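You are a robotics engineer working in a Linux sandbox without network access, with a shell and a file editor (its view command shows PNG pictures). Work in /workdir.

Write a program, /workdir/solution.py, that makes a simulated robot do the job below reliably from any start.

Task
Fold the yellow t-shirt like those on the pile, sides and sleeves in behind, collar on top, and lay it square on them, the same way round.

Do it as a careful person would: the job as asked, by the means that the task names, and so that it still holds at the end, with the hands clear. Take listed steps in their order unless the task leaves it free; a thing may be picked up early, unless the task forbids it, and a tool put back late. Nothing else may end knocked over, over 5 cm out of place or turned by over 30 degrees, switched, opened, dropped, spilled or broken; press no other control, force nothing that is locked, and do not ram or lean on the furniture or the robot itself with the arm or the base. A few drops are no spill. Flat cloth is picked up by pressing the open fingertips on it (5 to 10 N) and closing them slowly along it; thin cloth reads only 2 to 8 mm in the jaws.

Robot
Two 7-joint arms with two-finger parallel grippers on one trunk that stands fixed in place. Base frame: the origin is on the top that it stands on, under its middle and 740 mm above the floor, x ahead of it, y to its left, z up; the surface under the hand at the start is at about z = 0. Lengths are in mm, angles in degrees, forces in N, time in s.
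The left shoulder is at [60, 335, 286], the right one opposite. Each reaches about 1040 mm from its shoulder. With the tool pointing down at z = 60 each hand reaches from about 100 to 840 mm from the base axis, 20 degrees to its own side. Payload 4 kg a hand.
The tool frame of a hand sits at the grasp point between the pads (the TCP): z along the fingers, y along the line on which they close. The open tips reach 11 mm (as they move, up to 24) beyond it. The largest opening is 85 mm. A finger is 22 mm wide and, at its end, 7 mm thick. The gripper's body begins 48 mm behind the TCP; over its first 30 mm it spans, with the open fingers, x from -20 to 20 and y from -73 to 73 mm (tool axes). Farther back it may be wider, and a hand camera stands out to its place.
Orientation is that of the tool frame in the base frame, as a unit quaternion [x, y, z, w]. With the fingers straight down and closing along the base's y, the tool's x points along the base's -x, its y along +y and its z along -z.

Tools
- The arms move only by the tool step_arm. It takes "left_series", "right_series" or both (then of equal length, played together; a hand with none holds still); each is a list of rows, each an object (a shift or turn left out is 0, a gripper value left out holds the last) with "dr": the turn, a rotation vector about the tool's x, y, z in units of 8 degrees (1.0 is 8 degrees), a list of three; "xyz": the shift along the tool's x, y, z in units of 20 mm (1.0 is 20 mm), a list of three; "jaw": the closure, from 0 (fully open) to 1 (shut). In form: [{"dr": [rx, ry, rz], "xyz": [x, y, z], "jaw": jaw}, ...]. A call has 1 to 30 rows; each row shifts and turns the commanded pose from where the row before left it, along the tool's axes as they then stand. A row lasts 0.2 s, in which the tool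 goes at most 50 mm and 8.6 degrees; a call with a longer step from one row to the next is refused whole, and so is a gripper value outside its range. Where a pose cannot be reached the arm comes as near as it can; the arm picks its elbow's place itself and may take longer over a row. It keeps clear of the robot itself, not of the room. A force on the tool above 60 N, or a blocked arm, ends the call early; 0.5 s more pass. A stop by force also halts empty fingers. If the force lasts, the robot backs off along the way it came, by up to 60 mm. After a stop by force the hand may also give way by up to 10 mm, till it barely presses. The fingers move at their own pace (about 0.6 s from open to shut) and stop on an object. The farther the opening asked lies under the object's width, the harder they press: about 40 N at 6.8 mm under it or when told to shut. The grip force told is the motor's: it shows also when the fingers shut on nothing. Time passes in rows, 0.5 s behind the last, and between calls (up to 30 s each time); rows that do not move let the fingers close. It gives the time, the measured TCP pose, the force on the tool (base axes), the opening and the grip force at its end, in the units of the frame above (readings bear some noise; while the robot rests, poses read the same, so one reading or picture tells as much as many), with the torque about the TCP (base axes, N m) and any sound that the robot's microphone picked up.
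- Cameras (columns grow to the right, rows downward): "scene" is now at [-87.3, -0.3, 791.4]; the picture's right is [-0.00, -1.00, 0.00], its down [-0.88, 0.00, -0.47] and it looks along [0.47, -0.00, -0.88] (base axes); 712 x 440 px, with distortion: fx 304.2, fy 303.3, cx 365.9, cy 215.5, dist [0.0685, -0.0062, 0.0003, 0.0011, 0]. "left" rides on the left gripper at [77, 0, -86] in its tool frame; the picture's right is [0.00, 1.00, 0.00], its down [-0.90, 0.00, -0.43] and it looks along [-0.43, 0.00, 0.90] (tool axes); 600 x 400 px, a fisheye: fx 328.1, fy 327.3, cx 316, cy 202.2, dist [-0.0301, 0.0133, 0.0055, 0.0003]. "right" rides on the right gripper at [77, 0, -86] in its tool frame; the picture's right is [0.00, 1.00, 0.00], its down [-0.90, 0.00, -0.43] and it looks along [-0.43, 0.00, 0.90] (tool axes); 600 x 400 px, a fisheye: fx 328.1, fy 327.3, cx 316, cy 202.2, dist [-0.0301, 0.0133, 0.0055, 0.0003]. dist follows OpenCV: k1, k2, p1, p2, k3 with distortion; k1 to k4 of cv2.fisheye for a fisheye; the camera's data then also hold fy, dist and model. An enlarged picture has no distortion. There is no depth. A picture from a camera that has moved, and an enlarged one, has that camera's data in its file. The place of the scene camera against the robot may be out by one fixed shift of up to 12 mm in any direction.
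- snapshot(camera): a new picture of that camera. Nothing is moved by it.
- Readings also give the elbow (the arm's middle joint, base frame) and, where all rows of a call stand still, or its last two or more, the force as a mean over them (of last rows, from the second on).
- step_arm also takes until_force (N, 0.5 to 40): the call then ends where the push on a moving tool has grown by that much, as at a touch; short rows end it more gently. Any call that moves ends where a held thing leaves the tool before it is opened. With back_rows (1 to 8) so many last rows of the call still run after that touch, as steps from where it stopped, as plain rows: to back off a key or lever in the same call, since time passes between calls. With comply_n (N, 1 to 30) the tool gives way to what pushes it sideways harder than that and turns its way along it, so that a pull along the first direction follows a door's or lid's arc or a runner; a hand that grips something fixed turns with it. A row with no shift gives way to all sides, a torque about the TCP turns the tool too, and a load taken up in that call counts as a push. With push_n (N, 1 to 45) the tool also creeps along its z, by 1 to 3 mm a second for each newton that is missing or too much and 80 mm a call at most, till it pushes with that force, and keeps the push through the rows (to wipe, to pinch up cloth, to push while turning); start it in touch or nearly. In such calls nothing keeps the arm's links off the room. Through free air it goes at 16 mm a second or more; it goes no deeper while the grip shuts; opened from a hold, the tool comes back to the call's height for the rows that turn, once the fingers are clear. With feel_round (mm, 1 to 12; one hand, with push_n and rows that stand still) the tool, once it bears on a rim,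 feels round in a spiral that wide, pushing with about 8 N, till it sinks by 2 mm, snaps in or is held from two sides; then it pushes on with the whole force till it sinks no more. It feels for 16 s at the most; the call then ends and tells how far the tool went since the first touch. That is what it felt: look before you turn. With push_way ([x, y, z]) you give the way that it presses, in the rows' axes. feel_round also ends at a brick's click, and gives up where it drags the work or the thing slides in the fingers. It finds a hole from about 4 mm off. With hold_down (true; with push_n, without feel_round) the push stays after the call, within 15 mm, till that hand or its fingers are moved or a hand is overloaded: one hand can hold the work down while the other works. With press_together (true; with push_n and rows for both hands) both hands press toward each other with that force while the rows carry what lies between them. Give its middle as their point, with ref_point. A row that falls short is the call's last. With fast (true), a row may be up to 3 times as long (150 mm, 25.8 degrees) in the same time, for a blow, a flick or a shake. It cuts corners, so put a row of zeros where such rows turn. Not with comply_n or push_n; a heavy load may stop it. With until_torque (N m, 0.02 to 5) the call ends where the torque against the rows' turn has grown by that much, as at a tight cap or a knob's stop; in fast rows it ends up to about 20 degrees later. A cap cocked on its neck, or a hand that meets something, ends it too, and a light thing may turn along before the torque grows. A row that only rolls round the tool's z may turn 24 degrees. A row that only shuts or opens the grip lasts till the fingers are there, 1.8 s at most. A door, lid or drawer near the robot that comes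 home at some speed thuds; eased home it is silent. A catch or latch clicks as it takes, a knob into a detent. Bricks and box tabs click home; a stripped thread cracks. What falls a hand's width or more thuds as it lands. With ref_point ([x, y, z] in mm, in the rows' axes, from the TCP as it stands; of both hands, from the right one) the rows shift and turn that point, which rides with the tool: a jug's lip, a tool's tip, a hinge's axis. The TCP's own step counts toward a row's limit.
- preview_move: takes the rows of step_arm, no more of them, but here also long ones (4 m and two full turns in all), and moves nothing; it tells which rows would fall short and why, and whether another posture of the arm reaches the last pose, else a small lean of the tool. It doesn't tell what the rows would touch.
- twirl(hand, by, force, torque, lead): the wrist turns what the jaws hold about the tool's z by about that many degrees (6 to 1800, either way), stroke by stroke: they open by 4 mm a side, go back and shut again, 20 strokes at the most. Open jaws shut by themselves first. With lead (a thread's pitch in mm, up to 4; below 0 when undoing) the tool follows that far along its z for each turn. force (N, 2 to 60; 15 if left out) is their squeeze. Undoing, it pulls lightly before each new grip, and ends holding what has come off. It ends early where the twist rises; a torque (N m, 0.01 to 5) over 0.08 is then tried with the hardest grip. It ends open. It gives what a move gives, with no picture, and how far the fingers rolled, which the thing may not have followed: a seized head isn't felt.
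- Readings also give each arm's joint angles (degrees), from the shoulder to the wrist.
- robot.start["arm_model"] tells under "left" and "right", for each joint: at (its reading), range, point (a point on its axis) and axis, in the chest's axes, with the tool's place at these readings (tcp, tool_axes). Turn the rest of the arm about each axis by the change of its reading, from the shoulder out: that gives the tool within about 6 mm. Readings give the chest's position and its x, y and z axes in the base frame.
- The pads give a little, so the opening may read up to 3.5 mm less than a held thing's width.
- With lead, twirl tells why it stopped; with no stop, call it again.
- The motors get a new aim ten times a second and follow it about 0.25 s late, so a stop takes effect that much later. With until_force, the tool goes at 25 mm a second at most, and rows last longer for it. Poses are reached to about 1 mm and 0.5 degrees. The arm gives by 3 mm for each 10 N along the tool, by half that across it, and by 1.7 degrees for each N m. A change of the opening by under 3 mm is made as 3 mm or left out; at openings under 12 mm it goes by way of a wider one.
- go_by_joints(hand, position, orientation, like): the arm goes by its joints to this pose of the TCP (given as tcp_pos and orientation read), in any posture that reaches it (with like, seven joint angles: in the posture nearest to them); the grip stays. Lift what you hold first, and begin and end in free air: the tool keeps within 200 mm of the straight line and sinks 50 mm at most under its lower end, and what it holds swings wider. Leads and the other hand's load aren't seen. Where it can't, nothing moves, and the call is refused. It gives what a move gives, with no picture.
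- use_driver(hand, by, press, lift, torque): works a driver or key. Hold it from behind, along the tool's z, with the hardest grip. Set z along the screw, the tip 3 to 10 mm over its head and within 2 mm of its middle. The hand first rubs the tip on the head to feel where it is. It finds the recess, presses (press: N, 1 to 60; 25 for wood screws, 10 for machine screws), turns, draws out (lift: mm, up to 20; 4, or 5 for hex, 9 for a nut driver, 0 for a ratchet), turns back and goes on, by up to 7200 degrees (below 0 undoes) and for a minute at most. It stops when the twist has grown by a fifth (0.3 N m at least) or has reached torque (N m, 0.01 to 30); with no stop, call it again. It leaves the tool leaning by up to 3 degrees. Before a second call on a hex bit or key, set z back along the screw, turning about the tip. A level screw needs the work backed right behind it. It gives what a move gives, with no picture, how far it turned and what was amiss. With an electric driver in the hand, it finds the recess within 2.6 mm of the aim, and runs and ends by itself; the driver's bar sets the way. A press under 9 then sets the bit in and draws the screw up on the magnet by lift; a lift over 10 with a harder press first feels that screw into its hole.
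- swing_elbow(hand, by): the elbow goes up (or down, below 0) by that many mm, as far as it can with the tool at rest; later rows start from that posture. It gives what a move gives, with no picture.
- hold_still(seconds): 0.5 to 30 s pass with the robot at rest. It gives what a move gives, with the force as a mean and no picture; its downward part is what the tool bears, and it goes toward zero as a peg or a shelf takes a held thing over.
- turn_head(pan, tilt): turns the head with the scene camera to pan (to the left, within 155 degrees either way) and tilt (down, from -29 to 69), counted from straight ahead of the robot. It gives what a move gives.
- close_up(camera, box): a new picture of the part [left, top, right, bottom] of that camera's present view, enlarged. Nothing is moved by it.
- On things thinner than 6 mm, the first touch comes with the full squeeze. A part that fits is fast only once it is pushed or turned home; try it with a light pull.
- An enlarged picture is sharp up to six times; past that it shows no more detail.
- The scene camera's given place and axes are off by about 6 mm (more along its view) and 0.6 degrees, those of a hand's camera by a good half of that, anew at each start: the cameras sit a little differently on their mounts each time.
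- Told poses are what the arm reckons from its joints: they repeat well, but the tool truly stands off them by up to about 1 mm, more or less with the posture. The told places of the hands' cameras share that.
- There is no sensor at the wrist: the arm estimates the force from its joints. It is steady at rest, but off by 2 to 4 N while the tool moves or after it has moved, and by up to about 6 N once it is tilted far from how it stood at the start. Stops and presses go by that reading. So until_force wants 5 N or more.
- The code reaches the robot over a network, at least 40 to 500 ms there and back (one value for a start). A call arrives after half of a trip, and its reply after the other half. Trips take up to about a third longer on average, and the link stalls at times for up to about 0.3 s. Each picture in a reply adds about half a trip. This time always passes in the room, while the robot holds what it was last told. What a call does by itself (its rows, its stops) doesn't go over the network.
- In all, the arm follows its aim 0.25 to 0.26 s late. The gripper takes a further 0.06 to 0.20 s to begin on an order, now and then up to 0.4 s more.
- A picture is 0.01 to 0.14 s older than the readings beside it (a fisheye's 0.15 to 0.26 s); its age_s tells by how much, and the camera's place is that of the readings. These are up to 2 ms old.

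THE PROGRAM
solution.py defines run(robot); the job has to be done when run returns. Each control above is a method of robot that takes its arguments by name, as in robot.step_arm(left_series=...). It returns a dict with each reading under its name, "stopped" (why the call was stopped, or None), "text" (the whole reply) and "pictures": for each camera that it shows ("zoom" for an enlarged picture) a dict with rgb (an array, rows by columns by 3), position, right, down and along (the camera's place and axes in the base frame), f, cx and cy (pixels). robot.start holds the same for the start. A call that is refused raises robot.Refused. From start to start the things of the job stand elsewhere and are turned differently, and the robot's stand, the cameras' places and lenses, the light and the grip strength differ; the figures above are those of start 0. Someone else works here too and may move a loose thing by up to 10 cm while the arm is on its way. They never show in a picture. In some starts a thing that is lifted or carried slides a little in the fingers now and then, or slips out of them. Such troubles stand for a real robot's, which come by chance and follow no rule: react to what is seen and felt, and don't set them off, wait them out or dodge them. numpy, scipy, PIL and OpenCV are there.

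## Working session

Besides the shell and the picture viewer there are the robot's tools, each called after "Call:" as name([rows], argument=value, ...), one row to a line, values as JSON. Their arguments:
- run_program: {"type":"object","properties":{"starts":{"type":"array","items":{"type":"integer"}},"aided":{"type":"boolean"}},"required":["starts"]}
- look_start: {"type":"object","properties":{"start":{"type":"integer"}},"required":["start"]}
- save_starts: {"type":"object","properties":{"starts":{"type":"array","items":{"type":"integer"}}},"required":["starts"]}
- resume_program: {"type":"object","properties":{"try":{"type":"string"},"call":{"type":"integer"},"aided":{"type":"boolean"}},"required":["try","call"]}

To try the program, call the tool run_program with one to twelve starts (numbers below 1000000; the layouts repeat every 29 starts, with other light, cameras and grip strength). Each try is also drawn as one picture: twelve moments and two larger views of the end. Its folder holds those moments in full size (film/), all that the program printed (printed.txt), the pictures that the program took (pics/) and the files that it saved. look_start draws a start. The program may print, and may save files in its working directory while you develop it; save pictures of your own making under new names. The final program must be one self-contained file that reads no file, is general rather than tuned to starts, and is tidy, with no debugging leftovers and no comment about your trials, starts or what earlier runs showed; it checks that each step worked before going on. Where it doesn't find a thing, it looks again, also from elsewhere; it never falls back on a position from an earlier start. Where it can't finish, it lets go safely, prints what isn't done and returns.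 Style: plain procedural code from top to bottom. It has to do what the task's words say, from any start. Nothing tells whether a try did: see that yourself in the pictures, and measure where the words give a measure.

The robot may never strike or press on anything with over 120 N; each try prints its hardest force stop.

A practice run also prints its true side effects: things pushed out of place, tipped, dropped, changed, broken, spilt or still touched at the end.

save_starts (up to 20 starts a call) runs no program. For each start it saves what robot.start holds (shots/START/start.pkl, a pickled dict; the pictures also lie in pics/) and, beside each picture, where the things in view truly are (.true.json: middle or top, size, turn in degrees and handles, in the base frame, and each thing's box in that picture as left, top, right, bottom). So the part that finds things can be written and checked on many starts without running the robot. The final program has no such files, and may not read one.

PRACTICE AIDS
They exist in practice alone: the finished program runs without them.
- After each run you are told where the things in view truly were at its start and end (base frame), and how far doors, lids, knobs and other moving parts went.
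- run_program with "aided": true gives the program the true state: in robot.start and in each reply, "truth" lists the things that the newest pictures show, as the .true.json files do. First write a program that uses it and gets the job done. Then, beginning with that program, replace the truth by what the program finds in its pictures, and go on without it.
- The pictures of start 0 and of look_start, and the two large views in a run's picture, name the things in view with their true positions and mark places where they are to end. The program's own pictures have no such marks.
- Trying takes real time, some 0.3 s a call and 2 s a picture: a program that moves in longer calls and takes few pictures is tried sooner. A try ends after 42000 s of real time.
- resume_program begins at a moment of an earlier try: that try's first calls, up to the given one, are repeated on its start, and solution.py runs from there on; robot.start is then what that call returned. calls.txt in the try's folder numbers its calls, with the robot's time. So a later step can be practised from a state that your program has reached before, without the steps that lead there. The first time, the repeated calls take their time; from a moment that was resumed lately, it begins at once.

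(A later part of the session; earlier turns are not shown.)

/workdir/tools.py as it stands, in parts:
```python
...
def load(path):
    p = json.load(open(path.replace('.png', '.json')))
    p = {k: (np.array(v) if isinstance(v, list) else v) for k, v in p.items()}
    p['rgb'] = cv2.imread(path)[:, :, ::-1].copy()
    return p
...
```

```bash
cd /workdir; cat runs/006*/printed.txt; python3 mont.py 3 560 '006*:*:3,4,5,6,7,8'
```

```text
home                   dt=9.4 l [399.9, 259.6, 249.8] gap 85.2 F [-1.3, 0.5, 1.4] elb [127.0, 327.0, 701.0] J [7.5, 9.2, -4.8, 107.6, 1.0, 63.1, -12.8] 
home                   dt=8.6 r [400.0, -259.7, 249.5] gap 85.2 F [0.3, 0.5, -0.9] elb [128.9, -323.9, 700.9] J [9.1, 9.4, -2.9, 107.4, 0.7, 63.4, -12.2] 
one empty row          dt=0.8 l [399.9, 259.6, 249.9] gap 85.2 F [-1.2, 0.7, 1.2] elb [127.0, 327.0, 701.0] J [7.5, 9.2, -4.8, 107.6, 1.0, 63.1, -12.7] 
shut                   dt=1.6 l [399.9, 259.6, 249.8] gap 0.0 F [-1.3, 0.6, 1.3] elb [127.0, 327.0, 701.0] J [7.5, 9.2, -4.8, 107.6, 1.0, 63.1, -12.7] 
open                   dt=1.2 l [399.9, 259.5, 249.7] gap 56.0 F [-1.3, 0.7, 1.2] elb [127.0, 327.0, 701.0] J [7.5, 9.2, -4.8, 107.6, 1.0, 63.1, -12.7] 
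shut 4 rows 1mm        dt=1.3 l [399.7, 259.6, 253.7] gap 0.0 F [-1.3, -0.2, 0.3] elb [125.0, 327.0, 702.0] J [7.4, 8.9, -4.8, 107.2, 1.0, 63.8, -12.7] 
open moving            dt=1.3 l [399.7, 259.5, 250.4] gap 56.0 F [-1.9, -0.4, 2.3] elb [126.9, 327.0, 701.0] J [7.5, 9.2, -4.8, 107.7, 1.0, 63.0, -12.7] 
shut 4 rows .3mm       dt=2.2 l [399.6, 259.5, 251.0] gap 0.0 F [-1.6, -0.1, 1.4] elb [126.0, 327.1, 700.9] J [7.5, 9.1, -4.8, 107.6, 1.0, 63.2, -12.7] 
open other moving      dt=1.2 l [399.6, 259.5, 250.9] gap 54.8 F [-1.6, -0.2, 1.4] elb [126.0, 327.1, 700.9] J [7.5, 9.1, -4.8, 107.6, 1.0, 63.2, -12.7] 
roll +72               dt=1.7 l [400.0, 260.4, 251.8] gap 54.8 F [0.7, 0.0, -0.2] elb [145.1, 390.0, 693.9] J [-30.6, 15.0, -51.7, 106.3, 13.1, 64.8, 46.3] 
roll -144              dt=2.7 l [400.1, 259.5, 250.7] gap 54.8 F [-0.7, 0.4, 1.7] elb [116.8, 274.9, 699.1] J [49.2, 10.2, 44.4, 108.9, -7.9, 63.7, -74.0] 
roll +72               dt=1.7 l [399.9, 259.6, 251.2] gap 54.8 F [-0.5, -1.1, 1.4] elb [126.0, 324.1, 701.1] J [9.8, 9.1, -2.2, 107.5, 0.7, 63.4, -11.9] 
yaw 250 slow           dt=2.4 l [399.9, 259.9, 250.8] gap 54.8 F [0.1, -0.9, 0.5] elb [125.9, 317.1, 701.1] J [16.0, 9.1, 5.9, 107.5, -1.5, 63.7, -80.2] 
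swing up               dt=0.9 l [399.9, 259.7, 251.1] gap 54.8 F [0.3, -0.8, 0.4] elb [125.9, 317.1, 701.1] J [16.0, 9.1, 5.8, 107.5, -1.5, 63.8, -80.1] 
yaw 180 slow           dt=2.3 l [399.8, 260.4, 251.5] gap 54.8 F [0.7, 0.3, -0.2] elb [125.1, 324.0, 702.2] J [9.7, 8.9, -2.2, 107.7, 0.7, 63.2, -12.2] 
swing up               dt=0.9 l [399.8, 260.0, 251.2] gap 54.8 F [0.9, 0.3, 0.4] elb [123.9, 324.0, 702.0] J [9.7, 8.8, -2.2, 107.8, 0.7, 63.0, -12.3] 
down100                dt=1.3 l [400.0, 260.3, 150.2] gap 54.8 F [0.2, 0.4, 1.8] elb [187.2, 313.2, 687.2] J [9.9, 17.8, -2.1, 118.5, 1.4, 43.5, -13.0] 
up300                  dt=2.0 l [400.0, 259.6, 449.6] gap 54.8 F [0.0, -0.8, -0.9] elb [95.8, 328.9, 705.0] J [9.8, 4.8, -2.1, 75.3, 0.4, 99.4, -11.9] 
down300 fast           dt=1.6 l [399.5, 260.2, 149.4] gap 54.8 F [-1.1, 0.1, 0.5] elb [187.9, 314.0, 685.9] J [9.6, 17.9, -2.6, 118.4, 1.5, 43.6, -13.2] 
to center              dt=2.1 l [341.0, 101.4, 151.7] gap 54.8 F [-0.7, -0.1, 1.1] elb [179.1, 255.9, 683.1] J [34.1, 19.5, -6.7, 115.5, 3.7, 45.0, -43.1] 
lean far               dt=3.0 l [340.3, -230.7, 559.8] gap 54.8 F [-1.9, 0.1, -2.3] elb [156.0, 271.0, 691.0] J [34.4, 15.7, -19.1, 66.6, -32.0, 56.6, -43.3] 
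lean far               dt=3.0 r [399.8, -421.1, 198.8] gap 85.2 F [-1.1, 0.0, -1.2] elb [155.1, -352.8, 694.9] J [-10.5, 13.4, 5.6, 113.1, -1.6, 53.5, 17.0] 
laid                   dt=4.4 l [340.2, 257.2, 117.3] gap 54.8 F [-2.1, -0.1, -1.3] elb [204.0, 363.9, 680.1] J [-11.2, 20.6, 1.4, 133.5, -41.8, 39.7, 48.2] 
left far               dt=1.4 l [341.6, 399.6, 120.6] gap 54.8 F [-0.8, -2.4, 0.4] elb [175.0, 337.1, 690.0] J [-0.6, 15.7, 16.9, 130.9, -8.8, 34.1, 24.3] 
near                   dt=2.9 l [341.1, 399.7, 120.9] gap 54.8 F [0.1, -1.1, -0.7] elb [155.0, 427.9, 683.8] J [-43.3, 19.4, -36.0, 129.8, 19.7, 35.4, -6.9] stopped in row 1 (left hand): the arm was blocked (upper arm on something outside); the commanded pose is now the measured one
near lean              dt=2.7 l [190.4, 229.8, 60.0] gap 54.8 F [-0.3, -0.4, 1.2] elb [262.9, 247.0, 645.1] J [23.8, 31.8, -29.1, 138.6, 29.4, 37.5, -79.5] 
back                   dt=1.9 l [349.7, 150.1, 250.0] gap 54.8 F [-0.6, 0.4, -1.0] elb [141.1, 337.9, 699.1] J [-0.9, 11.6, -38.7, 107.6, 8.4, 63.7, -40.6] 
look mast              dt=1.3 l [249.3, 48.8, 250.2] gap 54.8 F [-0.7, -0.7, 0.2] elb [221.9, 302.0, 673.0] J [12.2, 23.6, -43.7, 98.7, -0.1, 75.3, -55.2] 
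close 140              dt=2.4 l [420.9, 69.4, 199.9] gap 54.8 F [-0.8, 0.9, 0.4] elb [257.0, 296.0, 655.9] J [11.8, 28.9, -35.3, 95.2, 18.2, 61.7, -52.3] 
close 140              dt=2.4 r [419.6, -69.4, 200.6] gap 85.2 F [0.6, -0.5, -0.3] elb [212.0, -243.0, 667.9] J [31.6, 24.7, -6.3, 95.8, 3.3, 59.8, -38.8] 
close 100              dt=0.7 l [423.4, 64.9, 197.7] gap 54.0 F [1.0, 27.1, 2.6] elb [258.2, 298.1, 656.1] J [11.1, 29.0, -35.4, 95.6, 17.3, 59.9, -52.1] 
close 100              dt=0.7 r [422.6, -65.6, 197.9] gap 83.6 F [-1.2, -26.9, -2.6] elb [214.0, -249.0, 668.8] J [29.5, 24.6, -7.1, 96.7, 1.1, 57.6, -36.9] 
yaw 90                 dt=3.8 l [417.6, 91.7, 203.2] gap 54.8 F [-1.1, 14.2, 2.0] elb [291.1, 363.9, 635.9] J [-6.2, 34.5, -60.4, 98.8, 32.2, 64.3, 26.8] 
yaw 90                 dt=3.8 r [419.9, -93.0, 201.9] gap 85.2 F [1.6, -14.7, -2.7] elb [234.2, -298.1, 668.0] J [12.3, 25.2, -28.0, 98.3, 11.7, 59.0, 45.8] 
close 100              dt=3.8 l [414.8, 83.9, 193.8] gap 54.8 F [0.8, 0.5, 0.6] elb [300.0, 365.1, 629.9] J [-6.4, 35.9, -60.6, 99.3, 31.7, 62.5, 26.4] stopped in row 1 (right hand): the arm was blocked (hand on the other arm); the commanded pose is now the measured one
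close 100              dt=3.8 r [422.0, -110.4, 201.5] gap 85.2 F [2.4, -1.0, -0.3] elb [408.8, -418.0, 505.0] J [-12.2, 59.5, -94.4, 97.2, 58.6, 91.4, 3.0] stopped in row 1 (right hand): the arm was blocked (hand on the other arm); the commanded pose is now the measured one
over pile              dt=3.1 l [369.1, -303.0, 143.9] gap 54.8 F [-3.7, 0.1, -3.9] elb [303.2, 50.0, 484.9] J [50.1, 62.3, -42.3, 44.4, 36.8, 74.1, 9.7] stopped in row 10 (left hand): the arm was blocked (hand on the other arm); the commanded pose is now the measured one
over pile              dt=3.1 r [346.9, -466.9, 142.7] gap 85.2 F [-0.3, -0.1, -1.9] elb [156.0, -727.8, 384.9] J [-74.5, 77.3, -109.8, 117.6, 62.9, 98.3, 35.7] stopped in row 10 (left hand): the arm was blocked (hand on the other arm); the commanded pose is now the measured one
over pile near         dt=1.4 l [248.2, -302.7, 138.4] gap 54.8 F [10.6, 20.2, 0.2] elb [265.9, 54.9, 527.9] J [54.4, 55.4, -42.5, 63.1, 37.2, 63.2, -8.9] 
over pile near         dt=1.4 r [227.1, -457.0, 127.2] gap 85.2 F [-10.7, -21.2, -0.3] elb [47.0, -742.8, 368.1] J [-89.8, 79.5, -119.3, 137.1, 56.4, 95.7, 31.9] 
6
```

View /workdir/v/a.jpg

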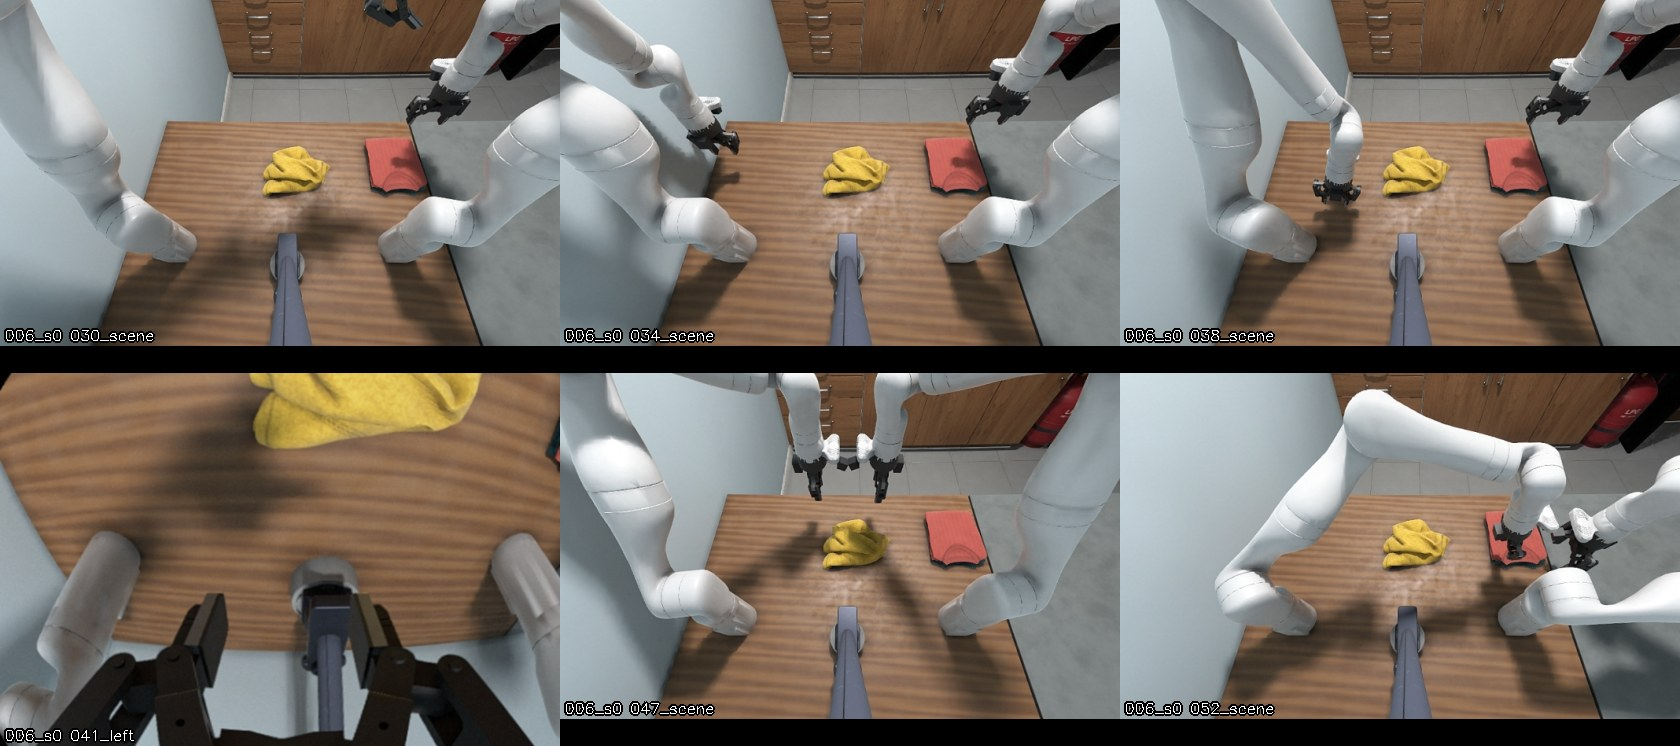

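```bash
cd /workdir; cat > base.py <<'E'
import time
import numpy as np
import cv2
from scipy.spatial.transform import Rotation as Rot

S = {}
DOWN = Rot.from_quat([0, 1, 0, 0])
SIDE = {'left': 1, 'right': -1}
HANDS = ('left', 'right')
UPPER, FORE, HAND = 421.0, 314.0, 310.0

def unit(v):
    v = np.asarray(v, float)
    return v / max(np.linalg.norm(v), 1e-9)

def bearing(v):
    return np.degrees(np.arctan2(v[1], v[0]))

def heading(a):
    return np.array([np.cos(np.radians(a)), np.sin(np.radians(a))])

def call(name, **kw):
    S['last'] = getattr(S['robot'], name)(**kw)
    return S['last']

def pose(hand):
    r = S['last']
    return np.array(r[hand + '_tcp_pos'], float), Rot.from_quat(r[hand + '_orientation'])

# an aim is [x, y, z, yaw, lean_x, lean_y]: yaw is the bearing of the camera's side, the lean swings the tips that way
def rotation(a):
    return Rot.from_rotvec(np.radians([a[5], -a[4], 0])) * Rot.from_euler('z', a[3] + 180, degrees=True) * DOWN

def strain(hand, p, lean):
    lean = np.radians(np.atleast_2d(lean))
    t = np.maximum(np.linalg.norm(lean, axis=1, keepdims=True), 1e-9)
    z = np.hstack([lean / t * np.sin(t), -np.cos(t)])
    w = np.asarray(p) - HAND * z - [60, 335 * SIDE[hand], 286]
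    d = np.linalg.norm(w, axis=1, keepdims=True)
    e = w / d
    up = np.array([0, 0, 1.0]) - e * e[:, 2:]
    up /= np.maximum(np.linalg.norm(up, axis=1, keepdims=True), 1e-9)
    a = np.clip((UPPER ** 2 - FORE ** 2 + d ** 2) / (2 * d), -UPPER, UPPER)
    elbow = e * a + up * np.sqrt(UPPER ** 2 - a ** 2)
    bend = np.degrees(np.arccos(np.clip(np.sum((w - elbow) * z, axis=1) / FORE, -1, 1)))
    d = d[:, 0]
    out = np.maximum(0, w[:, 1] - 5) if hand == 'left' else 0
    return np.maximum(0, 275 - d) + np.maximum(0, d - 690) + 4 * np.maximum(0, bend - 105) + np.maximum(0, 110 - w[:, 0]) + out

def aim(hand, p, yaw=None, lean=(0, 0), along=None):
    yaw = S[hand][3] if yaw is None else yaw
    if along is None:
        g = np.arange(-70, 71, 2.0)
        extra = np.stack(np.meshgrid(g, g), -1).reshape(-1, 2)
    else:
        extra = np.arange(-40, 41, 1.0)[:, None] * unit(along)
    best = np.argmin(np.linalg.norm(extra, axis=1) + 2 * strain(hand, p, extra + lean))
    return np.array([*p, yaw, *(extra[best] + lean)], float)

def line(goals, step=48.0, turn=8.2):
    cur = {h: S[h] for h in goals}
    out = {h: [] for h in goals}
    for k in range(len(next(iter(goals.values())))):
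        d = {h: goals[h][k] - cur[h] for h in goals}
        n = max(1, int(np.ceil(max(max(np.linalg.norm(v[:3]) / step, np.linalg.norm(v[3:]) / turn) for v in d.values()))))
        for h in goals:
            out[h] += [cur[h] + d[h] * i / n for i in range(1, n + 1)]
            cur[h] = goals[h][k]
    return out

def play(aims, jaws=None, **kw):
    """jaws: hand -> {row: opening}"""
    n = len(next(iter(aims.values())))
    for i in range(0, n, 30):
        args = {}
        for h in aims:
            p, r = S[h][:3], rotation(S[h])
            rows = []
            for k, a in enumerate(aims[h][i:i + 30], i):
                s = rotation(a)
                rows.append({'xyz': (r.inv().apply(a[:3] - p) / 20).tolist(), 'dr': (np.degrees((r.inv() * s).as_rotvec()) / 8).tolist()})
                if jaws and k in jaws.get(h, {}):
                    rows[-1]['jaw'] = float(np.clip(1 - jaws[h][k] / 85, 0, 1))
                p, r = a[:3], s
            args[h + '_series'] = rows
            S[h] = a.copy()
        r = call('step_arm', **args, **kw)
        for h in aims:
            err = np.linalg.norm(pose(h)[0] - S[h][:3]), np.degrees((pose(h)[1].inv() * rotation(S[h])).magnitude())
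            if r['stopped'] or err[0] > 8 or err[1] > 4:
                print('  off', h, np.round(err, 1), r['stopped'], S[h].round())
                sync(h)
        if r['stopped']:
            break
    return r

def sync(h):
    p, r = pose(h)
    z = r.apply([0, 0, 1.0])
    lean = unit(z[:2]) * np.degrees(np.arccos(np.clip(-z[2], -1, 1)))
    yaw = bearing((Rot.from_rotvec(np.radians([lean[1], -lean[0], 0])).inv() * r).apply([1.0, 0, 0]))
    mid = -40 * SIDE[h]
    S[h] = np.array([*p, (yaw - mid + 180) % 360 - 180 + mid, *lean])

def move(step=48.0, turn=8.2, gap=None, **kw):
    goals = {h: kw.pop(h) for h in HANDS if h in kw}
    goals = {h: g if isinstance(g, list) else [g] for h, g in goals.items()}
    n = max(map(len, goals.values()))
    goals = {h: g + [g[-1]] * (n - len(g)) for h, g in goals.items()}
    return play(line(goals, step, turn), None if gap is None else {h: {0: gap} for h in goals}, **kw)

def show(tag):
    r = S['last']
    print(f"[{tag}] t={r['t']} real={time.time()-S['t0']:.0f} stop={(r['stopped'] or '')[:60]}")
    for h in HANDS:
        print('    ', h, S[h].round().astype(int).tolist(), 'err', (pose(h)[0]-S[h][:3]).round(1).tolist(), 'F', r[h + '_wrist_force'], 'gap', r[h + '_finger_gap'], r[h + '_gripper_force'], 'elb', np.round(r[h + '_elbow']).astype(int).tolist(), 'J', np.round(r[h + '_joint angles']).astype(int).tolist())
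    for th in r.get('truth', []) or []:
        if 'yellow' in th['name']:
            S['truth'] = th
            print('     T', {k: th[k] for k in ('own_corners', 'neck', 'lies_open', 'top_z')})

def begin(robot):
    S['robot'] = robot; S['t0'] = time.time(); S['last'] = robot.start
    for h in HANDS:
        sync(h)

def tip_reach(gap):
    s = -0.0924 + gap / 114.3
    return 24 - 57.15 * (1 - np.sqrt(1 - s * s))

def project(p, P):
    d = np.asarray(P, float) - p['position']
    x, y, z = d @ p['right'], d @ p['down'], np.maximum(d @ p['along'], 1e-3)
    x, y = x / z, y / z
    k = p.get('dist')
    if p.get('model') == 'fisheye':
        r = np.maximum(np.hypot(x, y), 1e-9); t = np.arctan(r)
        s = t * (1 + k[0]*t**2 + k[1]*t**4 + k[2]*t**6 + k[3]*t**8) / r
        x, y = x*s, y*s
    elif k is not None:
        r2 = np.minimum(x*x + y*y, 4); s = 1 + k[0]*r2 + k[1]*r2**2 + k[4]*r2**3
        x, y = x*s + 2*k[2]*x*y + k[3]*(r2+2*x*x), y*s + k[2]*(r2+2*y*y) + 2*k[3]*x*y
    return np.stack([p['cx'] + p['f']*x, p['cy'] + p.get('fy', p['f'])*y], -1)

X1, Y1 = 700, 650
def top_view(p, z=5.0):
    X, Y = np.meshgrid(X1 - np.arange(750.), Y1 - np.arange(1300.), indexing='ij')
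    uv = project(p, np.stack([X, Y, X*0+z], -1)).astype(np.float32)
    return cv2.remap(p['rgb'], uv[..., 0], uv[..., 1], cv2.INTER_LINEAR)

def yellow(rgb):
    hsv = cv2.cvtColor(cv2.GaussianBlur(rgb, (0, 0), 1.0), cv2.COLOR_RGB2HSV)
    m = ((hsv[..., 0] >= 20) & (hsv[..., 0] <= 36) & (hsv[..., 1] > 140) & (hsv[..., 2] > 40)).astype(np.uint8)
    m = cv2.morphologyEx(m, cv2.MORPH_OPEN, np.ones((5, 5), np.uint8))
    n, lab, st, _ = cv2.connectedComponentsWithStats(m)
    return (lab == 1 + np.argmax(st[1:, 4])).astype(np.uint8)

def points(m):
    r, c = np.nonzero(m)
    return np.stack([X1 - r, Y1 - c], 1).astype(float)

def look():
    p = S['scene']
    uv = project(p, [[x, y, 0] for x in (40, 580) for y in (-330, 400)])
    box = [int(max(0, uv[:, 0].min())), int(max(0, uv[:, 1].min())), int(min(711, uv[:, 0].max())), int(min(439, uv[:, 1].max()))]
    z = S['robot'].close_up(camera='scene', box=box)['pictures']['zoom']
    return points(yellow(top_view(z)))

def corner(pts, t, inset=18):
    near = pts[np.linalg.norm(pts - t, axis=1) < 45]
    u = unit(near.mean(0) - t)
    return t + u * inset, u

def tip(pts, d, inset=18):
    s = pts @ unit(d)
    return corner(pts, pts[s > s.max() - 3].mean(0), inset)

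def pick_yaw(hand, line_bearing, then=0.0):
    """Yaw whose camera side lies on this line, such that a later turn by `then` stays in range too."""
    mid = -40 * SIDE[hand]
    options = [line_bearing + 180 * k for k in range(-3, 4)]
    return min(options, key=lambda y: 5 * max(0, abs(y - mid) - 140, abs(y + then - mid) - 140) + abs(y - S[hand][3]))

def pinch(grips, gap=55, layers=3.0, force=8.0):
    """grips: hand -> (xy, yaw)"""
    low = {}
    for h, (xy, yaw) in grips.items():
        a = aim(h, [*xy, 25], yaw, along=heading(yaw))
        t = np.radians(np.linalg.norm(a[4:]))
        a[:2] -= unit(a[4:]) * (20 * np.sin(t) - (6 if t > 0.05 else 0))
        a[2] = tip_reach(gap) * np.cos(t) + 11 * np.sin(t) + layers - 2.2
        low[h] = a
    up = lambda dz: np.array([0, 0, dz, 0, 0, 0.0])
    move(**{h: [a + up(90), a + up(20), a + up(7), a] for h, a in low.items()}, gap=gap)
    show('pressed')
    aims, jaws = {}, {}
    gs = np.linspace(gap, 0, 5)[1:]
    for h, a in low.items():
        dz = np.clip((S['last'][h + '_wrist_force'][2] - force) * 0.3, -1.5, 10)
        rise = [max(tip_reach(g) - tip_reach(gap), tip_reach(gs[0]) - tip_reach(gap) + 1.05 * i) + dz for i, g in enumerate(gs)]
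        aims[h] = [a + up(z) for z in rise + [rise[-1] + 1.05, rise[-1] + 2.1, rise[-1] + 8, rise[-1] + 35]]
        jaws[h] = dict(enumerate(gs))
    play(aims, jaws)
    show('pinched')
    return all(S['last'][h + '_finger_gap'] > 1.0 for h in grips)

def park(h):
    return aim(h, [400, 290, 260] if h == 'left' else [400, -400, 260], 0)

def home():
    call('turn_head', pan=0, tilt=62)
    for h in HANDS:
        a = park(h)
        call('go_by_joints', hand=h, position=a[:3].tolist(), orientation=rotation(a).as_quat().tolist(), like=[5, 10, 0, 105, 0, 60, 0])
        S[h] = a
    S['scene'] = S['robot'].snapshot(camera='scene')['pictures']['scene']

def other(h):
    return HANDS[1 - HANDS.index(h)]

def trail(h, x=350):
    """Hang the shirt from this hand and trail it out toward the other hand's side."""
    s, o = SIDE[h], other(h)
    p = S[h][:3]
    away = aim(o, [400, 290, 200] if o == 'left' else [400, -440, 200], S[o][3])
    if o == 'left': away = aim(o, [560, 330, 150], S[o][3])
    end = 320 if h == 'left' else -340
    move(**{h: [aim(h, [p[0], p[1] * .8, 200]), aim(h, [x - 20, -s * 230, 560], lean=(0, -s * 50))], o: [away]})
    show('hang')
    move(**{h: [aim(h, [x - 10, -s * 90, 490], lean=(0, -s * 40)), aim(h, [x, end, 140], lean=(0, -s * (0 if h == 'left' else 25)))], o: [S[o], park(o)]})
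    show('trailed')

def release(hands, gap=50, drift=(0, 0)):
    d = np.array([*drift, 0, 0, 0, 0.0]); up = np.array([0, 0, 1, 0, 0, 0.0])
    play({h: [S[h] + up * z + d * k for z, k in ((1.1, 0), (2.2, 0), (3.3, .3), (15, .7), (50, 1), (95, 1))] for h in hands}, {h: {0: gap} for h in hands})
E
cat > exp.py <<'E'
def two_hand(grips, D, yc=40, depth=400, extra=110):
    """grips: hand -> (xy, u); afterwards u points at the other hand"""
    g = {}
    for h, (xy, u) in grips.items():
        then = (-90 * SIDE[h] - bearing(u) + 180) % 360 - 180
        g[h] = (xy, pick_yaw(h, bearing(u), then), then)
    ok = pinch({h: v[:2] for h, v in g.items()})
    if not ok: print('MISSED')
    spread({h: g[h][1] + g[h][2] for h in g}, D, yc, depth, extra)

def spread(yaws, D, yc, depth, extra, xe=190):
    mid = (S['left'][:3] + S['right'][:3]) / 2
    at = lambda h, x, z, D: aim(h, [x, yc + SIDE[h] * D / 2, z], yaws[h])
    d0 = min(D, max(260, np.linalg.norm(S['left'][:3] - S['right'][:3])))
    move(**{h: [aim(h, [*S[h][:2], 150]), at(h, 480, depth, D)] for h in HANDS})
    show('lifted')
    if extra:
        move(**{h: at(h, 480, depth, D + extra) for h in HANDS}, step=10, until_force=6)
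        show('taut')
        D = S['left'][1] - S['right'][1] - 6
        print('D', D)
    S['robot'].snapshot(camera='scene')
    move(**{h: [at(h, 620, depth, D), at(h, 600, 150, D), at(h, 470, 80, D), at(h, xe, 45, D)] for h in HANDS})
    show('laid')
    release(HANDS, drift=(-10, 0))
    move(**{h: aim(h, park(h)[:3]) for h in HANDS})
    show('clear')

def run(robot):
    begin(robot)
    home()
    show('home')
    pts = look()
    c = pts.mean(0)
    g, u = tip(pts, np.array(S['truth']['neck'][:2]) - c)
    yaw = pick_yaw('right', bearing(u))
    pinch({'right': (g, yaw)})
    trail('right')
    pts = look()
    g, u = tip(pts, [0, 1]); print('tip', g, u)
    pinch({'left': (g, pick_yaw('left', bearing(u), (-90 - bearing(u) + 180) % 360 - 180))})
    yl = S['left'][3] + (-90 - bearing(u) + 180) % 360 - 180
    release(['right'])
    trail('left')
    pts = look()
    g, u = tip(pts, [0, -1]); print('tip', g, u)
    then = (90 - bearing(u) + 180) % 360 - 180
    pinch({'right': (g, pick_yaw('right', bearing(u), then))})
    D = np.linalg.norm(S['left'][:3] - S['right'][:3]); print('D0', D)
    spread({'left': yl, 'right': S['right'][3] + then}, D - 10, 40, 380, 120)
    look()
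E
cat base.py exp.py > solution.py; cat > fake.py <<'E'
"""Dry run of solution.py's motion with a perfect kinematic stand-in (no cloth), to catch coding errors."""
import pickle, sys, json, numpy as np, importlib, glob
from scipy.spatial.transform import Rotation as Rot
from tools import load
class Fake:
    class Refused(Exception): pass
    def __init__(s, n=0, zooms=None):
        s.start = pickle.load(open(f'shots/{n}/start.pkl','rb'))
        s.start['truth'] = json.load(open(f'shots/{n}/pics/000_scene.true.json'))['things']
        s.r = dict(s.start); s.z = zooms or []; s.k = 0
    def turn_head(s, **k): return dict(s.r)
    def hold_still(s, **k): return dict(s.r)
    def swing_elbow(s, **k): return dict(s.r)
    def go_by_joints(s, hand, position, orientation, like=None):
        s.r[hand+'_tcp_pos']=position; s.r[hand+'_orientation']=orientation; return dict(s.r)
    def snapshot(s, camera): return {'pictures': s.start['pictures']}
    def close_up(s, camera, box):
        if not s.z: return {'pictures': {'zoom': s.start['pictures']['scene']}}
        p = load(s.z[min(s.k, len(s.z)-1)]); s.k += 1
        return {'pictures': {'zoom': p}}
    def step_arm(s, left_series=None, right_series=None, fast=False, **k):
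        json.dumps([left_series, right_series])
        if left_series and right_series: assert len(left_series)==len(right_series)
        for h, rows in (('left', left_series), ('right', right_series)):
            if not rows: continue
            assert len(rows) <= 30
            p, r = np.array(s.r[h+'_tcp_pos'], float), Rot.from_quat(s.r[h+'_orientation'])
            for w in rows:
                d, a = np.array(w.get('xyz', [0,0,0]))*20, np.array(w.get('dr', [0,0,0]))*8
                m = 3 if fast else 1
                assert np.linalg.norm(d) <= 50*m and np.linalg.norm(a) <= 8.6*m, (d, a)
                p = p + r.apply(d); r = r*Rot.from_rotvec(np.radians(a))
                if 'jaw' in w: s.r[h+'_finger_gap'] = max(4, 85*(1-w['jaw']))
            s.r[h+'_tcp_pos'], s.r[h+'_orientation'] = p.tolist(), r.as_quat().tolist()
        s.r['t'] = round(s.r['t'] + .7 + .2*len(left_series or right_series), 1)
        return dict(s.r)
if __name__ == '__main__':
    import solution
    solution.run(Fake(int(sys.argv[1]), sorted(glob.glob(sys.argv[2])) if len(sys.argv) > 2 else None))
E
python3 fake.py 0 | grep -v ' T ' | cut -c1-70
```

```text
[home] t=0.0 real=0 stop=
     left [400, 290, 260, 0, 0, 0] err [0.0, 0.0, 0.0] F [0.0, 0.0, 0.
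     right [400, -400, 260, 0, 0, 0] err [0.0, 0.0, 0.0] F [0.0, 0.0, 
[pressed] t=3.5 real=0 stop=
     left [400, 290, 260, 0, 0, 0] err [0.0, 0.0, 0.0] F [0.0, 0.0, 0.
     right [337, -134, 20, -80, 0, 0] err [0.0, 0.0, 0.0] F [0.0, 0.0,
[pinched] t=5.8 real=0 stop=
     left [400, 290, 260, 0, 0, 0] err [0.0, 0.0, 0.0] F [0.0, 0.0, 0.
     right [337, -134, 59, -80, 0, 0] err [0.0, 0.0, 0.0] F [0.0, 0.0,
[hang] t=9.7 real=0 stop=
     left [560, 330, 150, 0, 0, 0] err [0.0, 0.0, 0.0] F [0.0, 0.0, 0.
     right [330, 230, 560, -80, 0, 50] err [0.0, 0.0, 0.0] F [0.0, 0.0
[trailed] t=13.6 real=0 stop=
     left [400, 290, 260, 0, 0, 0] err [0.0, 0.0, 0.0] F [0.0, 0.0, 0.
     right [350, -340, 140, -80, 0, 25] err [0.0, -0.0, 0.0] F [0.0, 0
tip [309.61704453  69.7096575 ] [ 0.04389564 -0.99903612]
[pressed] t=17.3 real=0 stop=
     left [310, 70, 20, -87, 0, 0] err [0.0, 0.0, 0.0] F [0.0, 0.0, 0.
     right [350, -340, 140, -80, 0, 25] err [0.0, -0.0, 0.0] F [0.0, 0
[pinched] t=19.6 real=0 stop=
     left [310, 70, 59, -87, 0, 0] err [0.0, 0.0, 0.0] F [0.0, 0.0, 0.
     right [350, -340, 140, -80, 0, 25] err [0.0, -0.0, 0.0] F [0.0, 0
[hang] t=25.0 real=0 stop=
     left [330, -230, 560, -87, 0, -50] err [0.0, 0.0, 0.0] F [0.0, 0.
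     right [400, -440, 200, -80, 0, 0] err [0.0, -0.0, 0.0] F [0.0, 0.
[trailed] t=28.9 real=0 stop=
     left [350, 320, 140, -87, 0, 0] err [0.0, 0.0, 0.0] F [0.0, 0.0, 
     right [400, -400, 260, 0, 0, 0] err [0.0, -0.0, 0.0] F [0.0, 0.0,
tip [ 338.21304048 -134.27992342] [-0.21421806  0.97678586]
[pressed] t=32.4 real=0 stop=
     left [350, 320, 140, -87, 0, 0] err [0.0, 0.0, 0.0] F [0.0, 0.0, 
     right [338, -134, 20, -78, 0, 0] err [0.0, -0.0, 0.0] F [0.0, 0.0
[pinched] t=34.7 real=0 stop=
     left [350, 320, 140, -87, 0, 0] err [0.0, 0.0, 0.0] F [0.0, 0.0, 
     right [338, -134, 59, -78, 0, 0] err [0.0, -0.0, 0.0] F [0.0, 0.0
D0 461.5336963672701
[lifted] t=37.0 real=0 stop=
     left [480, 266, 380, -90, 0, 0] err [0.0, -0.0, 0.0] F [0.0, 0.0,
     right [480, -186, 380, -90, 0, 0] err [0.0, -0.0, 0.0] F [0.0, 0.
[taut] t=38.9 real=0 stop=
     left [480, 326, 380, -90, 0, 0] err [0.0, -0.0, 0.0] F [0.0, 0.0,
     right [480, -246, 380, -90, 0, 0] err [0.0, -0.0, 0.0] F [0.0, 0.
D 565.5336963672701
[laid] t=43.2 real=0 stop=
     left [190, 323, 45, -90, -28, 0] err [0.0, 0.0, -0.0] F [0.0, 0.0
     right [190, -243, 45, -90, -16, -14] err [-0.0, -0.0, -0.0] F [0.
[clear] t=47.2 real=0 stop=
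     left [400, 290, 260, -90, 0, 0] err [0.0, -0.0, 0.0] F [0.0, 0.0,
     right [400, -400, 260, -90, 0, 0] err [0.0, -0.0, 0.0] F [0.0, 0.
```

Call:
run_program(starts=[0,1,2,3,4,5,7,9,12,15,18,22], aided=true)

```text
start 0: the program ran to its end; ended at 67 s after 25 calls; force stops 0; side effects: none; picture: runs/007_start0/film.png
truly, at the start (base frame, mm): yellow t-shirt middle [316.0, -20.0, 26.0], its own corners (two of the hem, then the upper outer ends) [[299.0, -13.0, 1.0], [329.0, -72.0, 1.0], [348.0, -110.0, 5.0], [255.0, 57.0, 1.0]], the middle of its top edge [309.0, -135.0, 1.0], 24% lying open; folded red t-shirt middle [345.0, -381.0, 31.0], turned 91.0 degrees; folded teal t-shirt middle [335.0, -385.0, 10.0], turned 89.0 degrees
truly, at the end (base frame, mm): yellow t-shirt middle [227.0, -50.0, 9.0], its own corners (two of the hem, then the upper outer ends) [[181.0, 175.0, 2.0], [351.0, 97.0, 5.0], [328.0, -241.0, 8.0], [351.0, -1.0, 6.0]], the middle of its top edge [207.0, -213.0, 2.0], 49% lying open; folded red t-shirt middle [345.0, -381.0, 31.0], turned 91.0 degrees; folded teal t-shirt middle [335.0, -385.0, 10.0], turned 89.0 degrees
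091024289565
[lifted] t=54.6 real=1457 stop=
     left [480, 245, 380, -90, 0, 0] err [0.3, 0.8, 1.4] F [-1.6, -0.9, -1.4] gap 4.8 5.4 elb [179, 335, 690] J [0, 17, -16, 74, 4, 90, 75]
     right [480, -165, 380, 90, 0, 0] err [-0.7, -1.2, 0.3] F [1.3, 2.7, -1.1] gap 3.6 40.0 elb [178, -255, 683] J [35, 19, 21, 71, -7, 92, 75]
     T {'own_corners': [[484.0, 267.0, 364.0], [492.0, 142.0, 116.0], [505.0, -187.0, 206.0], [473.0, 16.0, 113.0]], 'neck': [476.0, -155.0, 306.0], 'lies_open': 0.2, 'top_z': 382.0}
  off left [11.4  0.4] stopped in row 6 (left hand): the force on the tool changed by as much as was asked; the commanded pose now lies on the row's line, as far along as the tool got [480. 305. 380. -90.   0.   0.]
  off right [10.6  0.2] stopped in row 6 (left hand): the force on the tool changed by as much as was asked; the commanded pose now lies on the row's line, as far along as the tool got [ 480. -225.  380.   90.    0.    0.]
[taut] t=57.6 real=1568 stop=stopped in row 6 (left hand): the force on the tool changed 
     left [480, 294, 381, -90, 0, 0] err [0.0, 0.0, 0.0] F [1.0, -4.4, -0.5] gap 4.4 5.1 elb [169, 346, 692] J [-6, 15, -14, 76, 3, 89, 82]
     right [479, -215, 381, 90, 0, 0] err [0.0, 0.0, 0.0] F [0.5, 5.2, -1.1] gap 3.6 39.6 elb [169, -273, 688] J [30, 17, 22, 74, -6, 90, 81]
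     T {'own_corners': [[483.0, 315.0, 363.0], [491.0, 121.0, 157.0], [493.0, -185.0, 211.0], [453.0, 37.0, 189.0]], 'neck': [473.0, -178.0, 326.0], 'lies_open': 0.15, 'top_z': 381.0}
D 502.5
[laid] t=62.0 real=1735 stop=
     left [190, 291, 45, -90, -24, 10] err [1.4, 1.6, 1.0] F [0.9, -5.9, 0.4] gap 4.4 5.0 elb [292, 287, 634] J [12, 34, -9, 139, 11, 34, 58]
     right [190, -211, 45, 90, -12, -12] err [3.0, -0.3, 0.0] F [0.6, 5.2, -0.1] gap 3.6 39.7 elb [185, -157, 649] J [56, 30, 17, 140, -15, 28, 65]
     T {'own_corners': [[186.0, 317.0, 29.0], [376.0, 118.0, 7.0], [331.0, -180.0, 9.0], [346.0, 37.0, 6.0]], 'neck': [205.0, -179.0, 6.0], 'lies_open': 0.47, 'top_z': 47.0}
[clear] t=66.6 real=1794 stop=
     left [400, 290, 260, -90, 0, 0] err [0.8, 1.5, 0.3] F [-0.6, -1.2, 1.7] gap 50.0 0.0 elb [120, 338, 702] J [-2, 8, -10, 107, 2, 65, 81]
     right [400, -400, 260, 90, 0, 0] err [-0.2, -0.8, -0.1] F [0.2, 1.3, -0.2] gap 50.0 0.1 elb [132, -297, 699] J [30, 10, 49, 108, -8, 66, 112]
     T {'own_corners': [[181.0, 175.0, 2.0], [351.0, 97.0, 5.0], [328.0, -241.0, 8.0], [351.0, -1.0, 6.0]], 'neck': [207.0, -213.0, 2.0], 'lies_open': 0.49, 'top_z': 47.0}

start 1: the program ran to its end; ended at 73 s after 25 calls; force stops 0; side effects: none; picture: runs/007_start1/film.png
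truly, at the start (base frame, mm): yellow t-shirt middle [212.0, 24.0, 26.0], its own corners (two of the hem, then the upper outer ends) [[193.0, 25.0, 1.0], [243.0, -19.0, 1.0], [275.0, -47.0, 5.0], [127.0, 74.0, 1.0]], the middle of its top edge [248.0, -85.0, 1.0], 24% lying open; folded red t-shirt middle [345.0, -331.0, 31.0], turned 91.0 degrees; folded teal t-shirt middle [335.0, -335.0, 10.0], turned 89.0 degrees
truly, at the end (base frame, mm): yellow t-shirt middle [217.0, 69.0, 10.0], its own corners (two of the hem, then the upper outer ends) [[179.0, 309.0, 3.0], [202.0, 241.0, 9.0], [322.0, -58.0, 6.0], [370.0, 37.0, 9.0]], the middle of its top edge [168.0, -127.0, 2.0], 39% lying open; folded red t-shirt middle [345.0, -331.0, 31.0], turned 91.0 degrees; folded teal t-shirt middle [335.0, -335.0, 10.0], turned 89.0 degrees
890856
[lifted] t=60.0 real=1707 stop=
     left [480, 224, 380, -90, 0, 0] err [1.4, 0.0, 0.4] F [-1.9, 0.9, -1.7] gap 8.1 24.1 elb [186, 333, 687] J [1, 18, -19, 73, 6, 90, 71]
     right [480, -144, 380, -90, 0, 0] err [0.2, -0.6, -0.3] F [1.0, 0.8, -0.4] gap 4.4 4.1 elb [171, -130, 639] J [64, 32, 76, 70, -31, 100, -86]
     T {'own_corners': [[477.0, 255.0, 357.0], [482.0, 201.0, 323.0], [497.0, -101.0, 189.0], [454.0, 2.0, 121.0]], 'neck': [480.0, -137.0, 340.0], 'lies_open': 0.21, 'top_z': 390.0}
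  off left [17.7  0.1] stopped in row 7 (left hand): the force on the tool changed by as much as was asked; the commanded pose now lies on the row's line, as far along as the tool got [480. 284. 380. -90.   0.   0.]
  off right [17.5  0.2] stopped in row 7 (left hand): the force on the tool changed by as much as was asked; the commanded pose now lies on the row's line, as far along as the tool got [ 480. -204.  380.  -90.    0.    0.]
[taut] t=62.9 real=1821 stop=stopped in row 7 (left hand): the force on the tool changed 
     left [480, 266, 380, -90, 0, 0] err [0.0, 0.0, 0.0] F [-1.4, -2.9, -1.1] gap 8.1 23.3 elb [175, 344, 690] J [-4, 16, -18, 75, 5, 90, 77]
     right [480, -187, 379, -90, 0, 0] err [0.0, 0.0, 0.0] F [1.0, 3.2, -1.2] gap 4.4 4.3 elb [172, -145, 647] J [62, 30, 77, 73, -30, 98, -81]
     T {'own_corners': [[476.0, 297.0, 355.0], [476.0, 227.0, 331.0], [503.0, -72.0, 208.0], [443.0, 22.0, 160.0]], 'neck': [477.0, -164.0, 341.0], 'lies_open': 0.17, 'top_z': 388.0}
D 447.2
[laid] t=67.5 real=1994 stop=
     left [190, 264, 45, -90, -18, 16] err [0.2, 1.2, 1.0] F [-1.5, -5.1, 0.2] gap 8.1 23.2 elb [268, 237, 639] J [26, 33, -10, 140, 16, 32, 39]
     right [190, -184, 45, -90, -8, -10] err [1.2, -0.3, 1.1] F [1.4, 5.3, -1.5] gap 4.4 4.3 elb [44, -29, 579] J [95, 45, 68, 142, -54, 47, -73]
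     T {'own_corners': [[183.0, 300.0, 29.0], [195.0, 233.0, 7.0], [330.0, -67.0, 6.0], [366.0, 30.0, 9.0]], 'neck': [195.0, -163.0, 11.0], 'lies_open': 0.35, 'top_z': 52.0}
[clear] t=72.5 real=2055 stop=
     left [400, 290, 260, -90, 0, 0] err [-0.1, 0.6, 0.3] F [-0.9, 0.8, -0.6] gap 50.0 0.0 elb [119, 336, 702] J [0, 8, -8, 107, 1, 65, 82]
     right [400, -400, 260, -90, 0, 0] err [0.8, -0.3, 0.9] F [0.3, 0.0, -0.4] gap 50.0 0.1 elb [157, -235, 684] J [49, 18, 78, 108, -19, 69, -55]
     T {'own_corners': [[179.0, 309.0, 3.0], [202.0, 241.0, 9.0], [322.0, -58.0, 6.0], [370.0, 37.0, 9.0]], 'neck': [168.0, -127.0, 2.0], 'lies_open': 0.39, 'top_z': 39.0}

start 2: the program ran to its end; ended at 69 s after 25 calls; force stops 0; side effects: none; picture: runs/007_start2/film.png
truly, at the start (base frame, mm): yellow t-shirt middle [198.0, -53.0, 26.0], its own corners (two of the hem, then the upper outer ends) [[179.0, -55.0, 1.0], [234.0, -93.0, 1.0], [269.0, -116.0, 5.0], [107.0, -15.0, 1.0]], the middle of its top edge [247.0, -158.0, 1.0], 24% lying open; folded red t-shirt middle [295.0, -431.0, 31.0], turned 91.0 degrees; folded teal t-shirt middle [285.0, -435.0, 10.0], turned 89.0 degrees
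truly, at the end (base frame, mm): yellow t-shirt middle [376.0, 252.0, 10.0], its own corners (two of the hem, then the upper outer ends) [[178.0, 284.0, 17.0], [226.0, 248.0, 45.0], [529.0, 239.0, 15.0], [509.0, 343.0, 10.0]], the middle of its top edge [541.0, 245.0, -26.0], 38% lying open; folded red t-shirt middle [295.0, -431.0, 31.0], turned 91.0 degrees; folded teal t-shirt middle [285.0, -435.0, 10.0], turned 89.0 degrees
.0], [355.0, 107.0, 1.0]], 'neck': [374.0, -32.0, 24.0], 'lies_open': 0.28, 'top_z': 149.0}
D0 368.0669214415396
[lifted] t=56.6 real=1727 stop=
     left [480, 219, 380, -90, 0, 0] err [0.8, 0.4, 1.6] F [-0.4, 0.0, -0.1] gap 7.0 5.7 elb [186, 331, 687] J [2, 18, -19, 73, 6, 90, 70]
     right [480, -139, 380, -90, 0, 0] err [-0.8, -1.1, 0.7] F [-0.8, 0.4, -0.8] gap 5.1 3.8 elb [169, -135, 642] J [63, 31, 74, 70, -30, 100, -88]
     T {'own_corners': [[484.0, 220.0, 356.0], [523.0, 203.0, 339.0], [489.0, -120.0, 198.0], [451.0, -36.0, 109.0]], 'neck': [484.0, -130.0, 342.0], 'lies_open': 0.19, 'top_z': 390.0}
  off left [2.  0.3] stopped in row 6 (right hand): the held thing left the tool; the commanded pose is now the measured one [480. 279. 380. -90.   0.   0.]
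  off right [1.1 0.2] stopped in row 6 (right hand): the held thing left the tool; the commanded pose is now the measured one [ 480. -199.  380.  -90.    0.    0.]
[taut] t=59.5 real=1844 stop=stopped in row 6 (right hand): the held thing left the tool;
     left [480, 280, 382, -90, 0, 0] err [0.0, 0.0, 0.0] F [0.4, 0.7, 0.3] gap 6.7 5.5 elb [172, 346, 691] J [-5, 16, -17, 75, 5, 90, 79]
     right [480, -200, 380, -90, 0, 0] err [0.0, 0.0, 0.0] F [-0.7, 0.9, -0.2] gap 0.0 24.8 elb [171, -156, 653] J [60, 28, 75, 74, -28, 97, -81]
     T {'own_corners': [[484.0, 281.0, 356.0], [530.0, 278.0, 350.0], [515.0, 449.0, 108.0], [451.0, 445.0, 81.0]], 'neck': [446.0, 377.0, 5.0], 'lies_open': 0.15, 'top_z': 387.0}
D 474.3
[laid] t=64.2 real=2010 stop=
     left [190, 277, 45, -90, -22, 12] err [-0.6, 0.4, 0.1] F [0.0, 0.4, -0.4] gap 6.7 5.8 elb [288, 270, 634] J [16, 34, -12, 139, 13, 33, 49]
     right [190, -197, 45, -90, -10, -12] err [-0.3, -0.0, 0.1] F [-0.1, 0.1, 0.6] gap 0.0 24.9 elb [64, -29, 580] J [91, 45, 65, 141, -50, 47, -74]
     T {'own_corners': [[183.0, 283.0, 20.0], [234.0, 259.0, 39.0], [529.0, 239.0, 15.0], [509.0, 343.0, 10.0]], 'neck': [542.0, 246.0, -25.0], 'lies_open': 0.36, 'top_z': 52.0}
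[clear] t=68.8 real=2066 stop=
     left [400, 290, 260, -90, 0, 0] err [0.1, -0.1, 0.5] F [-0.2, -0.2, 0.7] gap 50.6 0.0 elb [119, 340, 702] J [-4, 8, -12, 107, 2, 65, 81]
     right [400, -400, 260, -90, 0, 0] err [-0.5, 0.2, 0.0] F [-1.3, 1.1, -0.4] gap 49.6 0.0 elb [155, -240, 686] J [48, 17, 76, 108, -18, 69, -55]
     T {'own_corners': [[178.0, 284.0, 17.0], [226.0, 248.0, 45.0], [529.0, 239.0, 15.0], [509.0, 343.0, 10.0]], 'neck': [541.0, 245.0, -26.0], 'lies_open': 0.38, 'top_z': 53.0}

start 3: the program ran to its end; ended at 74 s after 25 calls; force stops 0; side effects: none; picture: runs/007_start3/film.png
truly, at the start (base frame, mm): yellow t-shirt middle [279.0, 152.0, 26.0], its own corners (two of the hem, then the upper outer ends) [[263.0, 162.0, 1.0], [285.0, 99.0, 1.0], [300.0, 60.0, 5.0], [228.0, 237.0, 1.0]], the middle of its top edge [258.0, 39.0, 1.0], 24% lying open; folded red t-shirt middle [345.0, -281.0, 31.0], turned 91.0 degrees; folded teal t-shirt middle [335.0, -285.0, 10.0], turned 89.0 degrees
truly, at the end (base frame, mm): yellow t-shirt middle [238.0, 31.0, 6.0], its own corners (two of the hem, then the upper outer ends) [[175.0, 299.0, 13.0], [334.0, 84.0, 9.0], [193.0, -227.0, 4.0], [404.0, 149.0, 17.0]], the middle of its top edge [338.0, -97.0, 2.0], 57% lying open; folded red t-shirt middle [329.0, -297.0, 31.0], turned 113.0 degrees; folded teal t-shirt middle [332.0, -288.0, 10.0], turned 91.0 degrees

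[lifted] t=61.7 real=1742 stop=
     left [480, 246, 380, -90, 0, 0] err [0.1, 1.8, 1.0] F [-0.5, -0.3, -2.0] gap 5.9 8.7 elb [177, 334, 690] J [1, 16, -15, 74, 4, 90, 75]
     right [480, -166, 380, 90, 0, 0] err [-0.9, 0.2, 0.8] F [-2.0, 0.9, 0.2] gap 5.3 6.1 elb [178, -253, 683] J [36, 19, 22, 71, -7, 92, 75]
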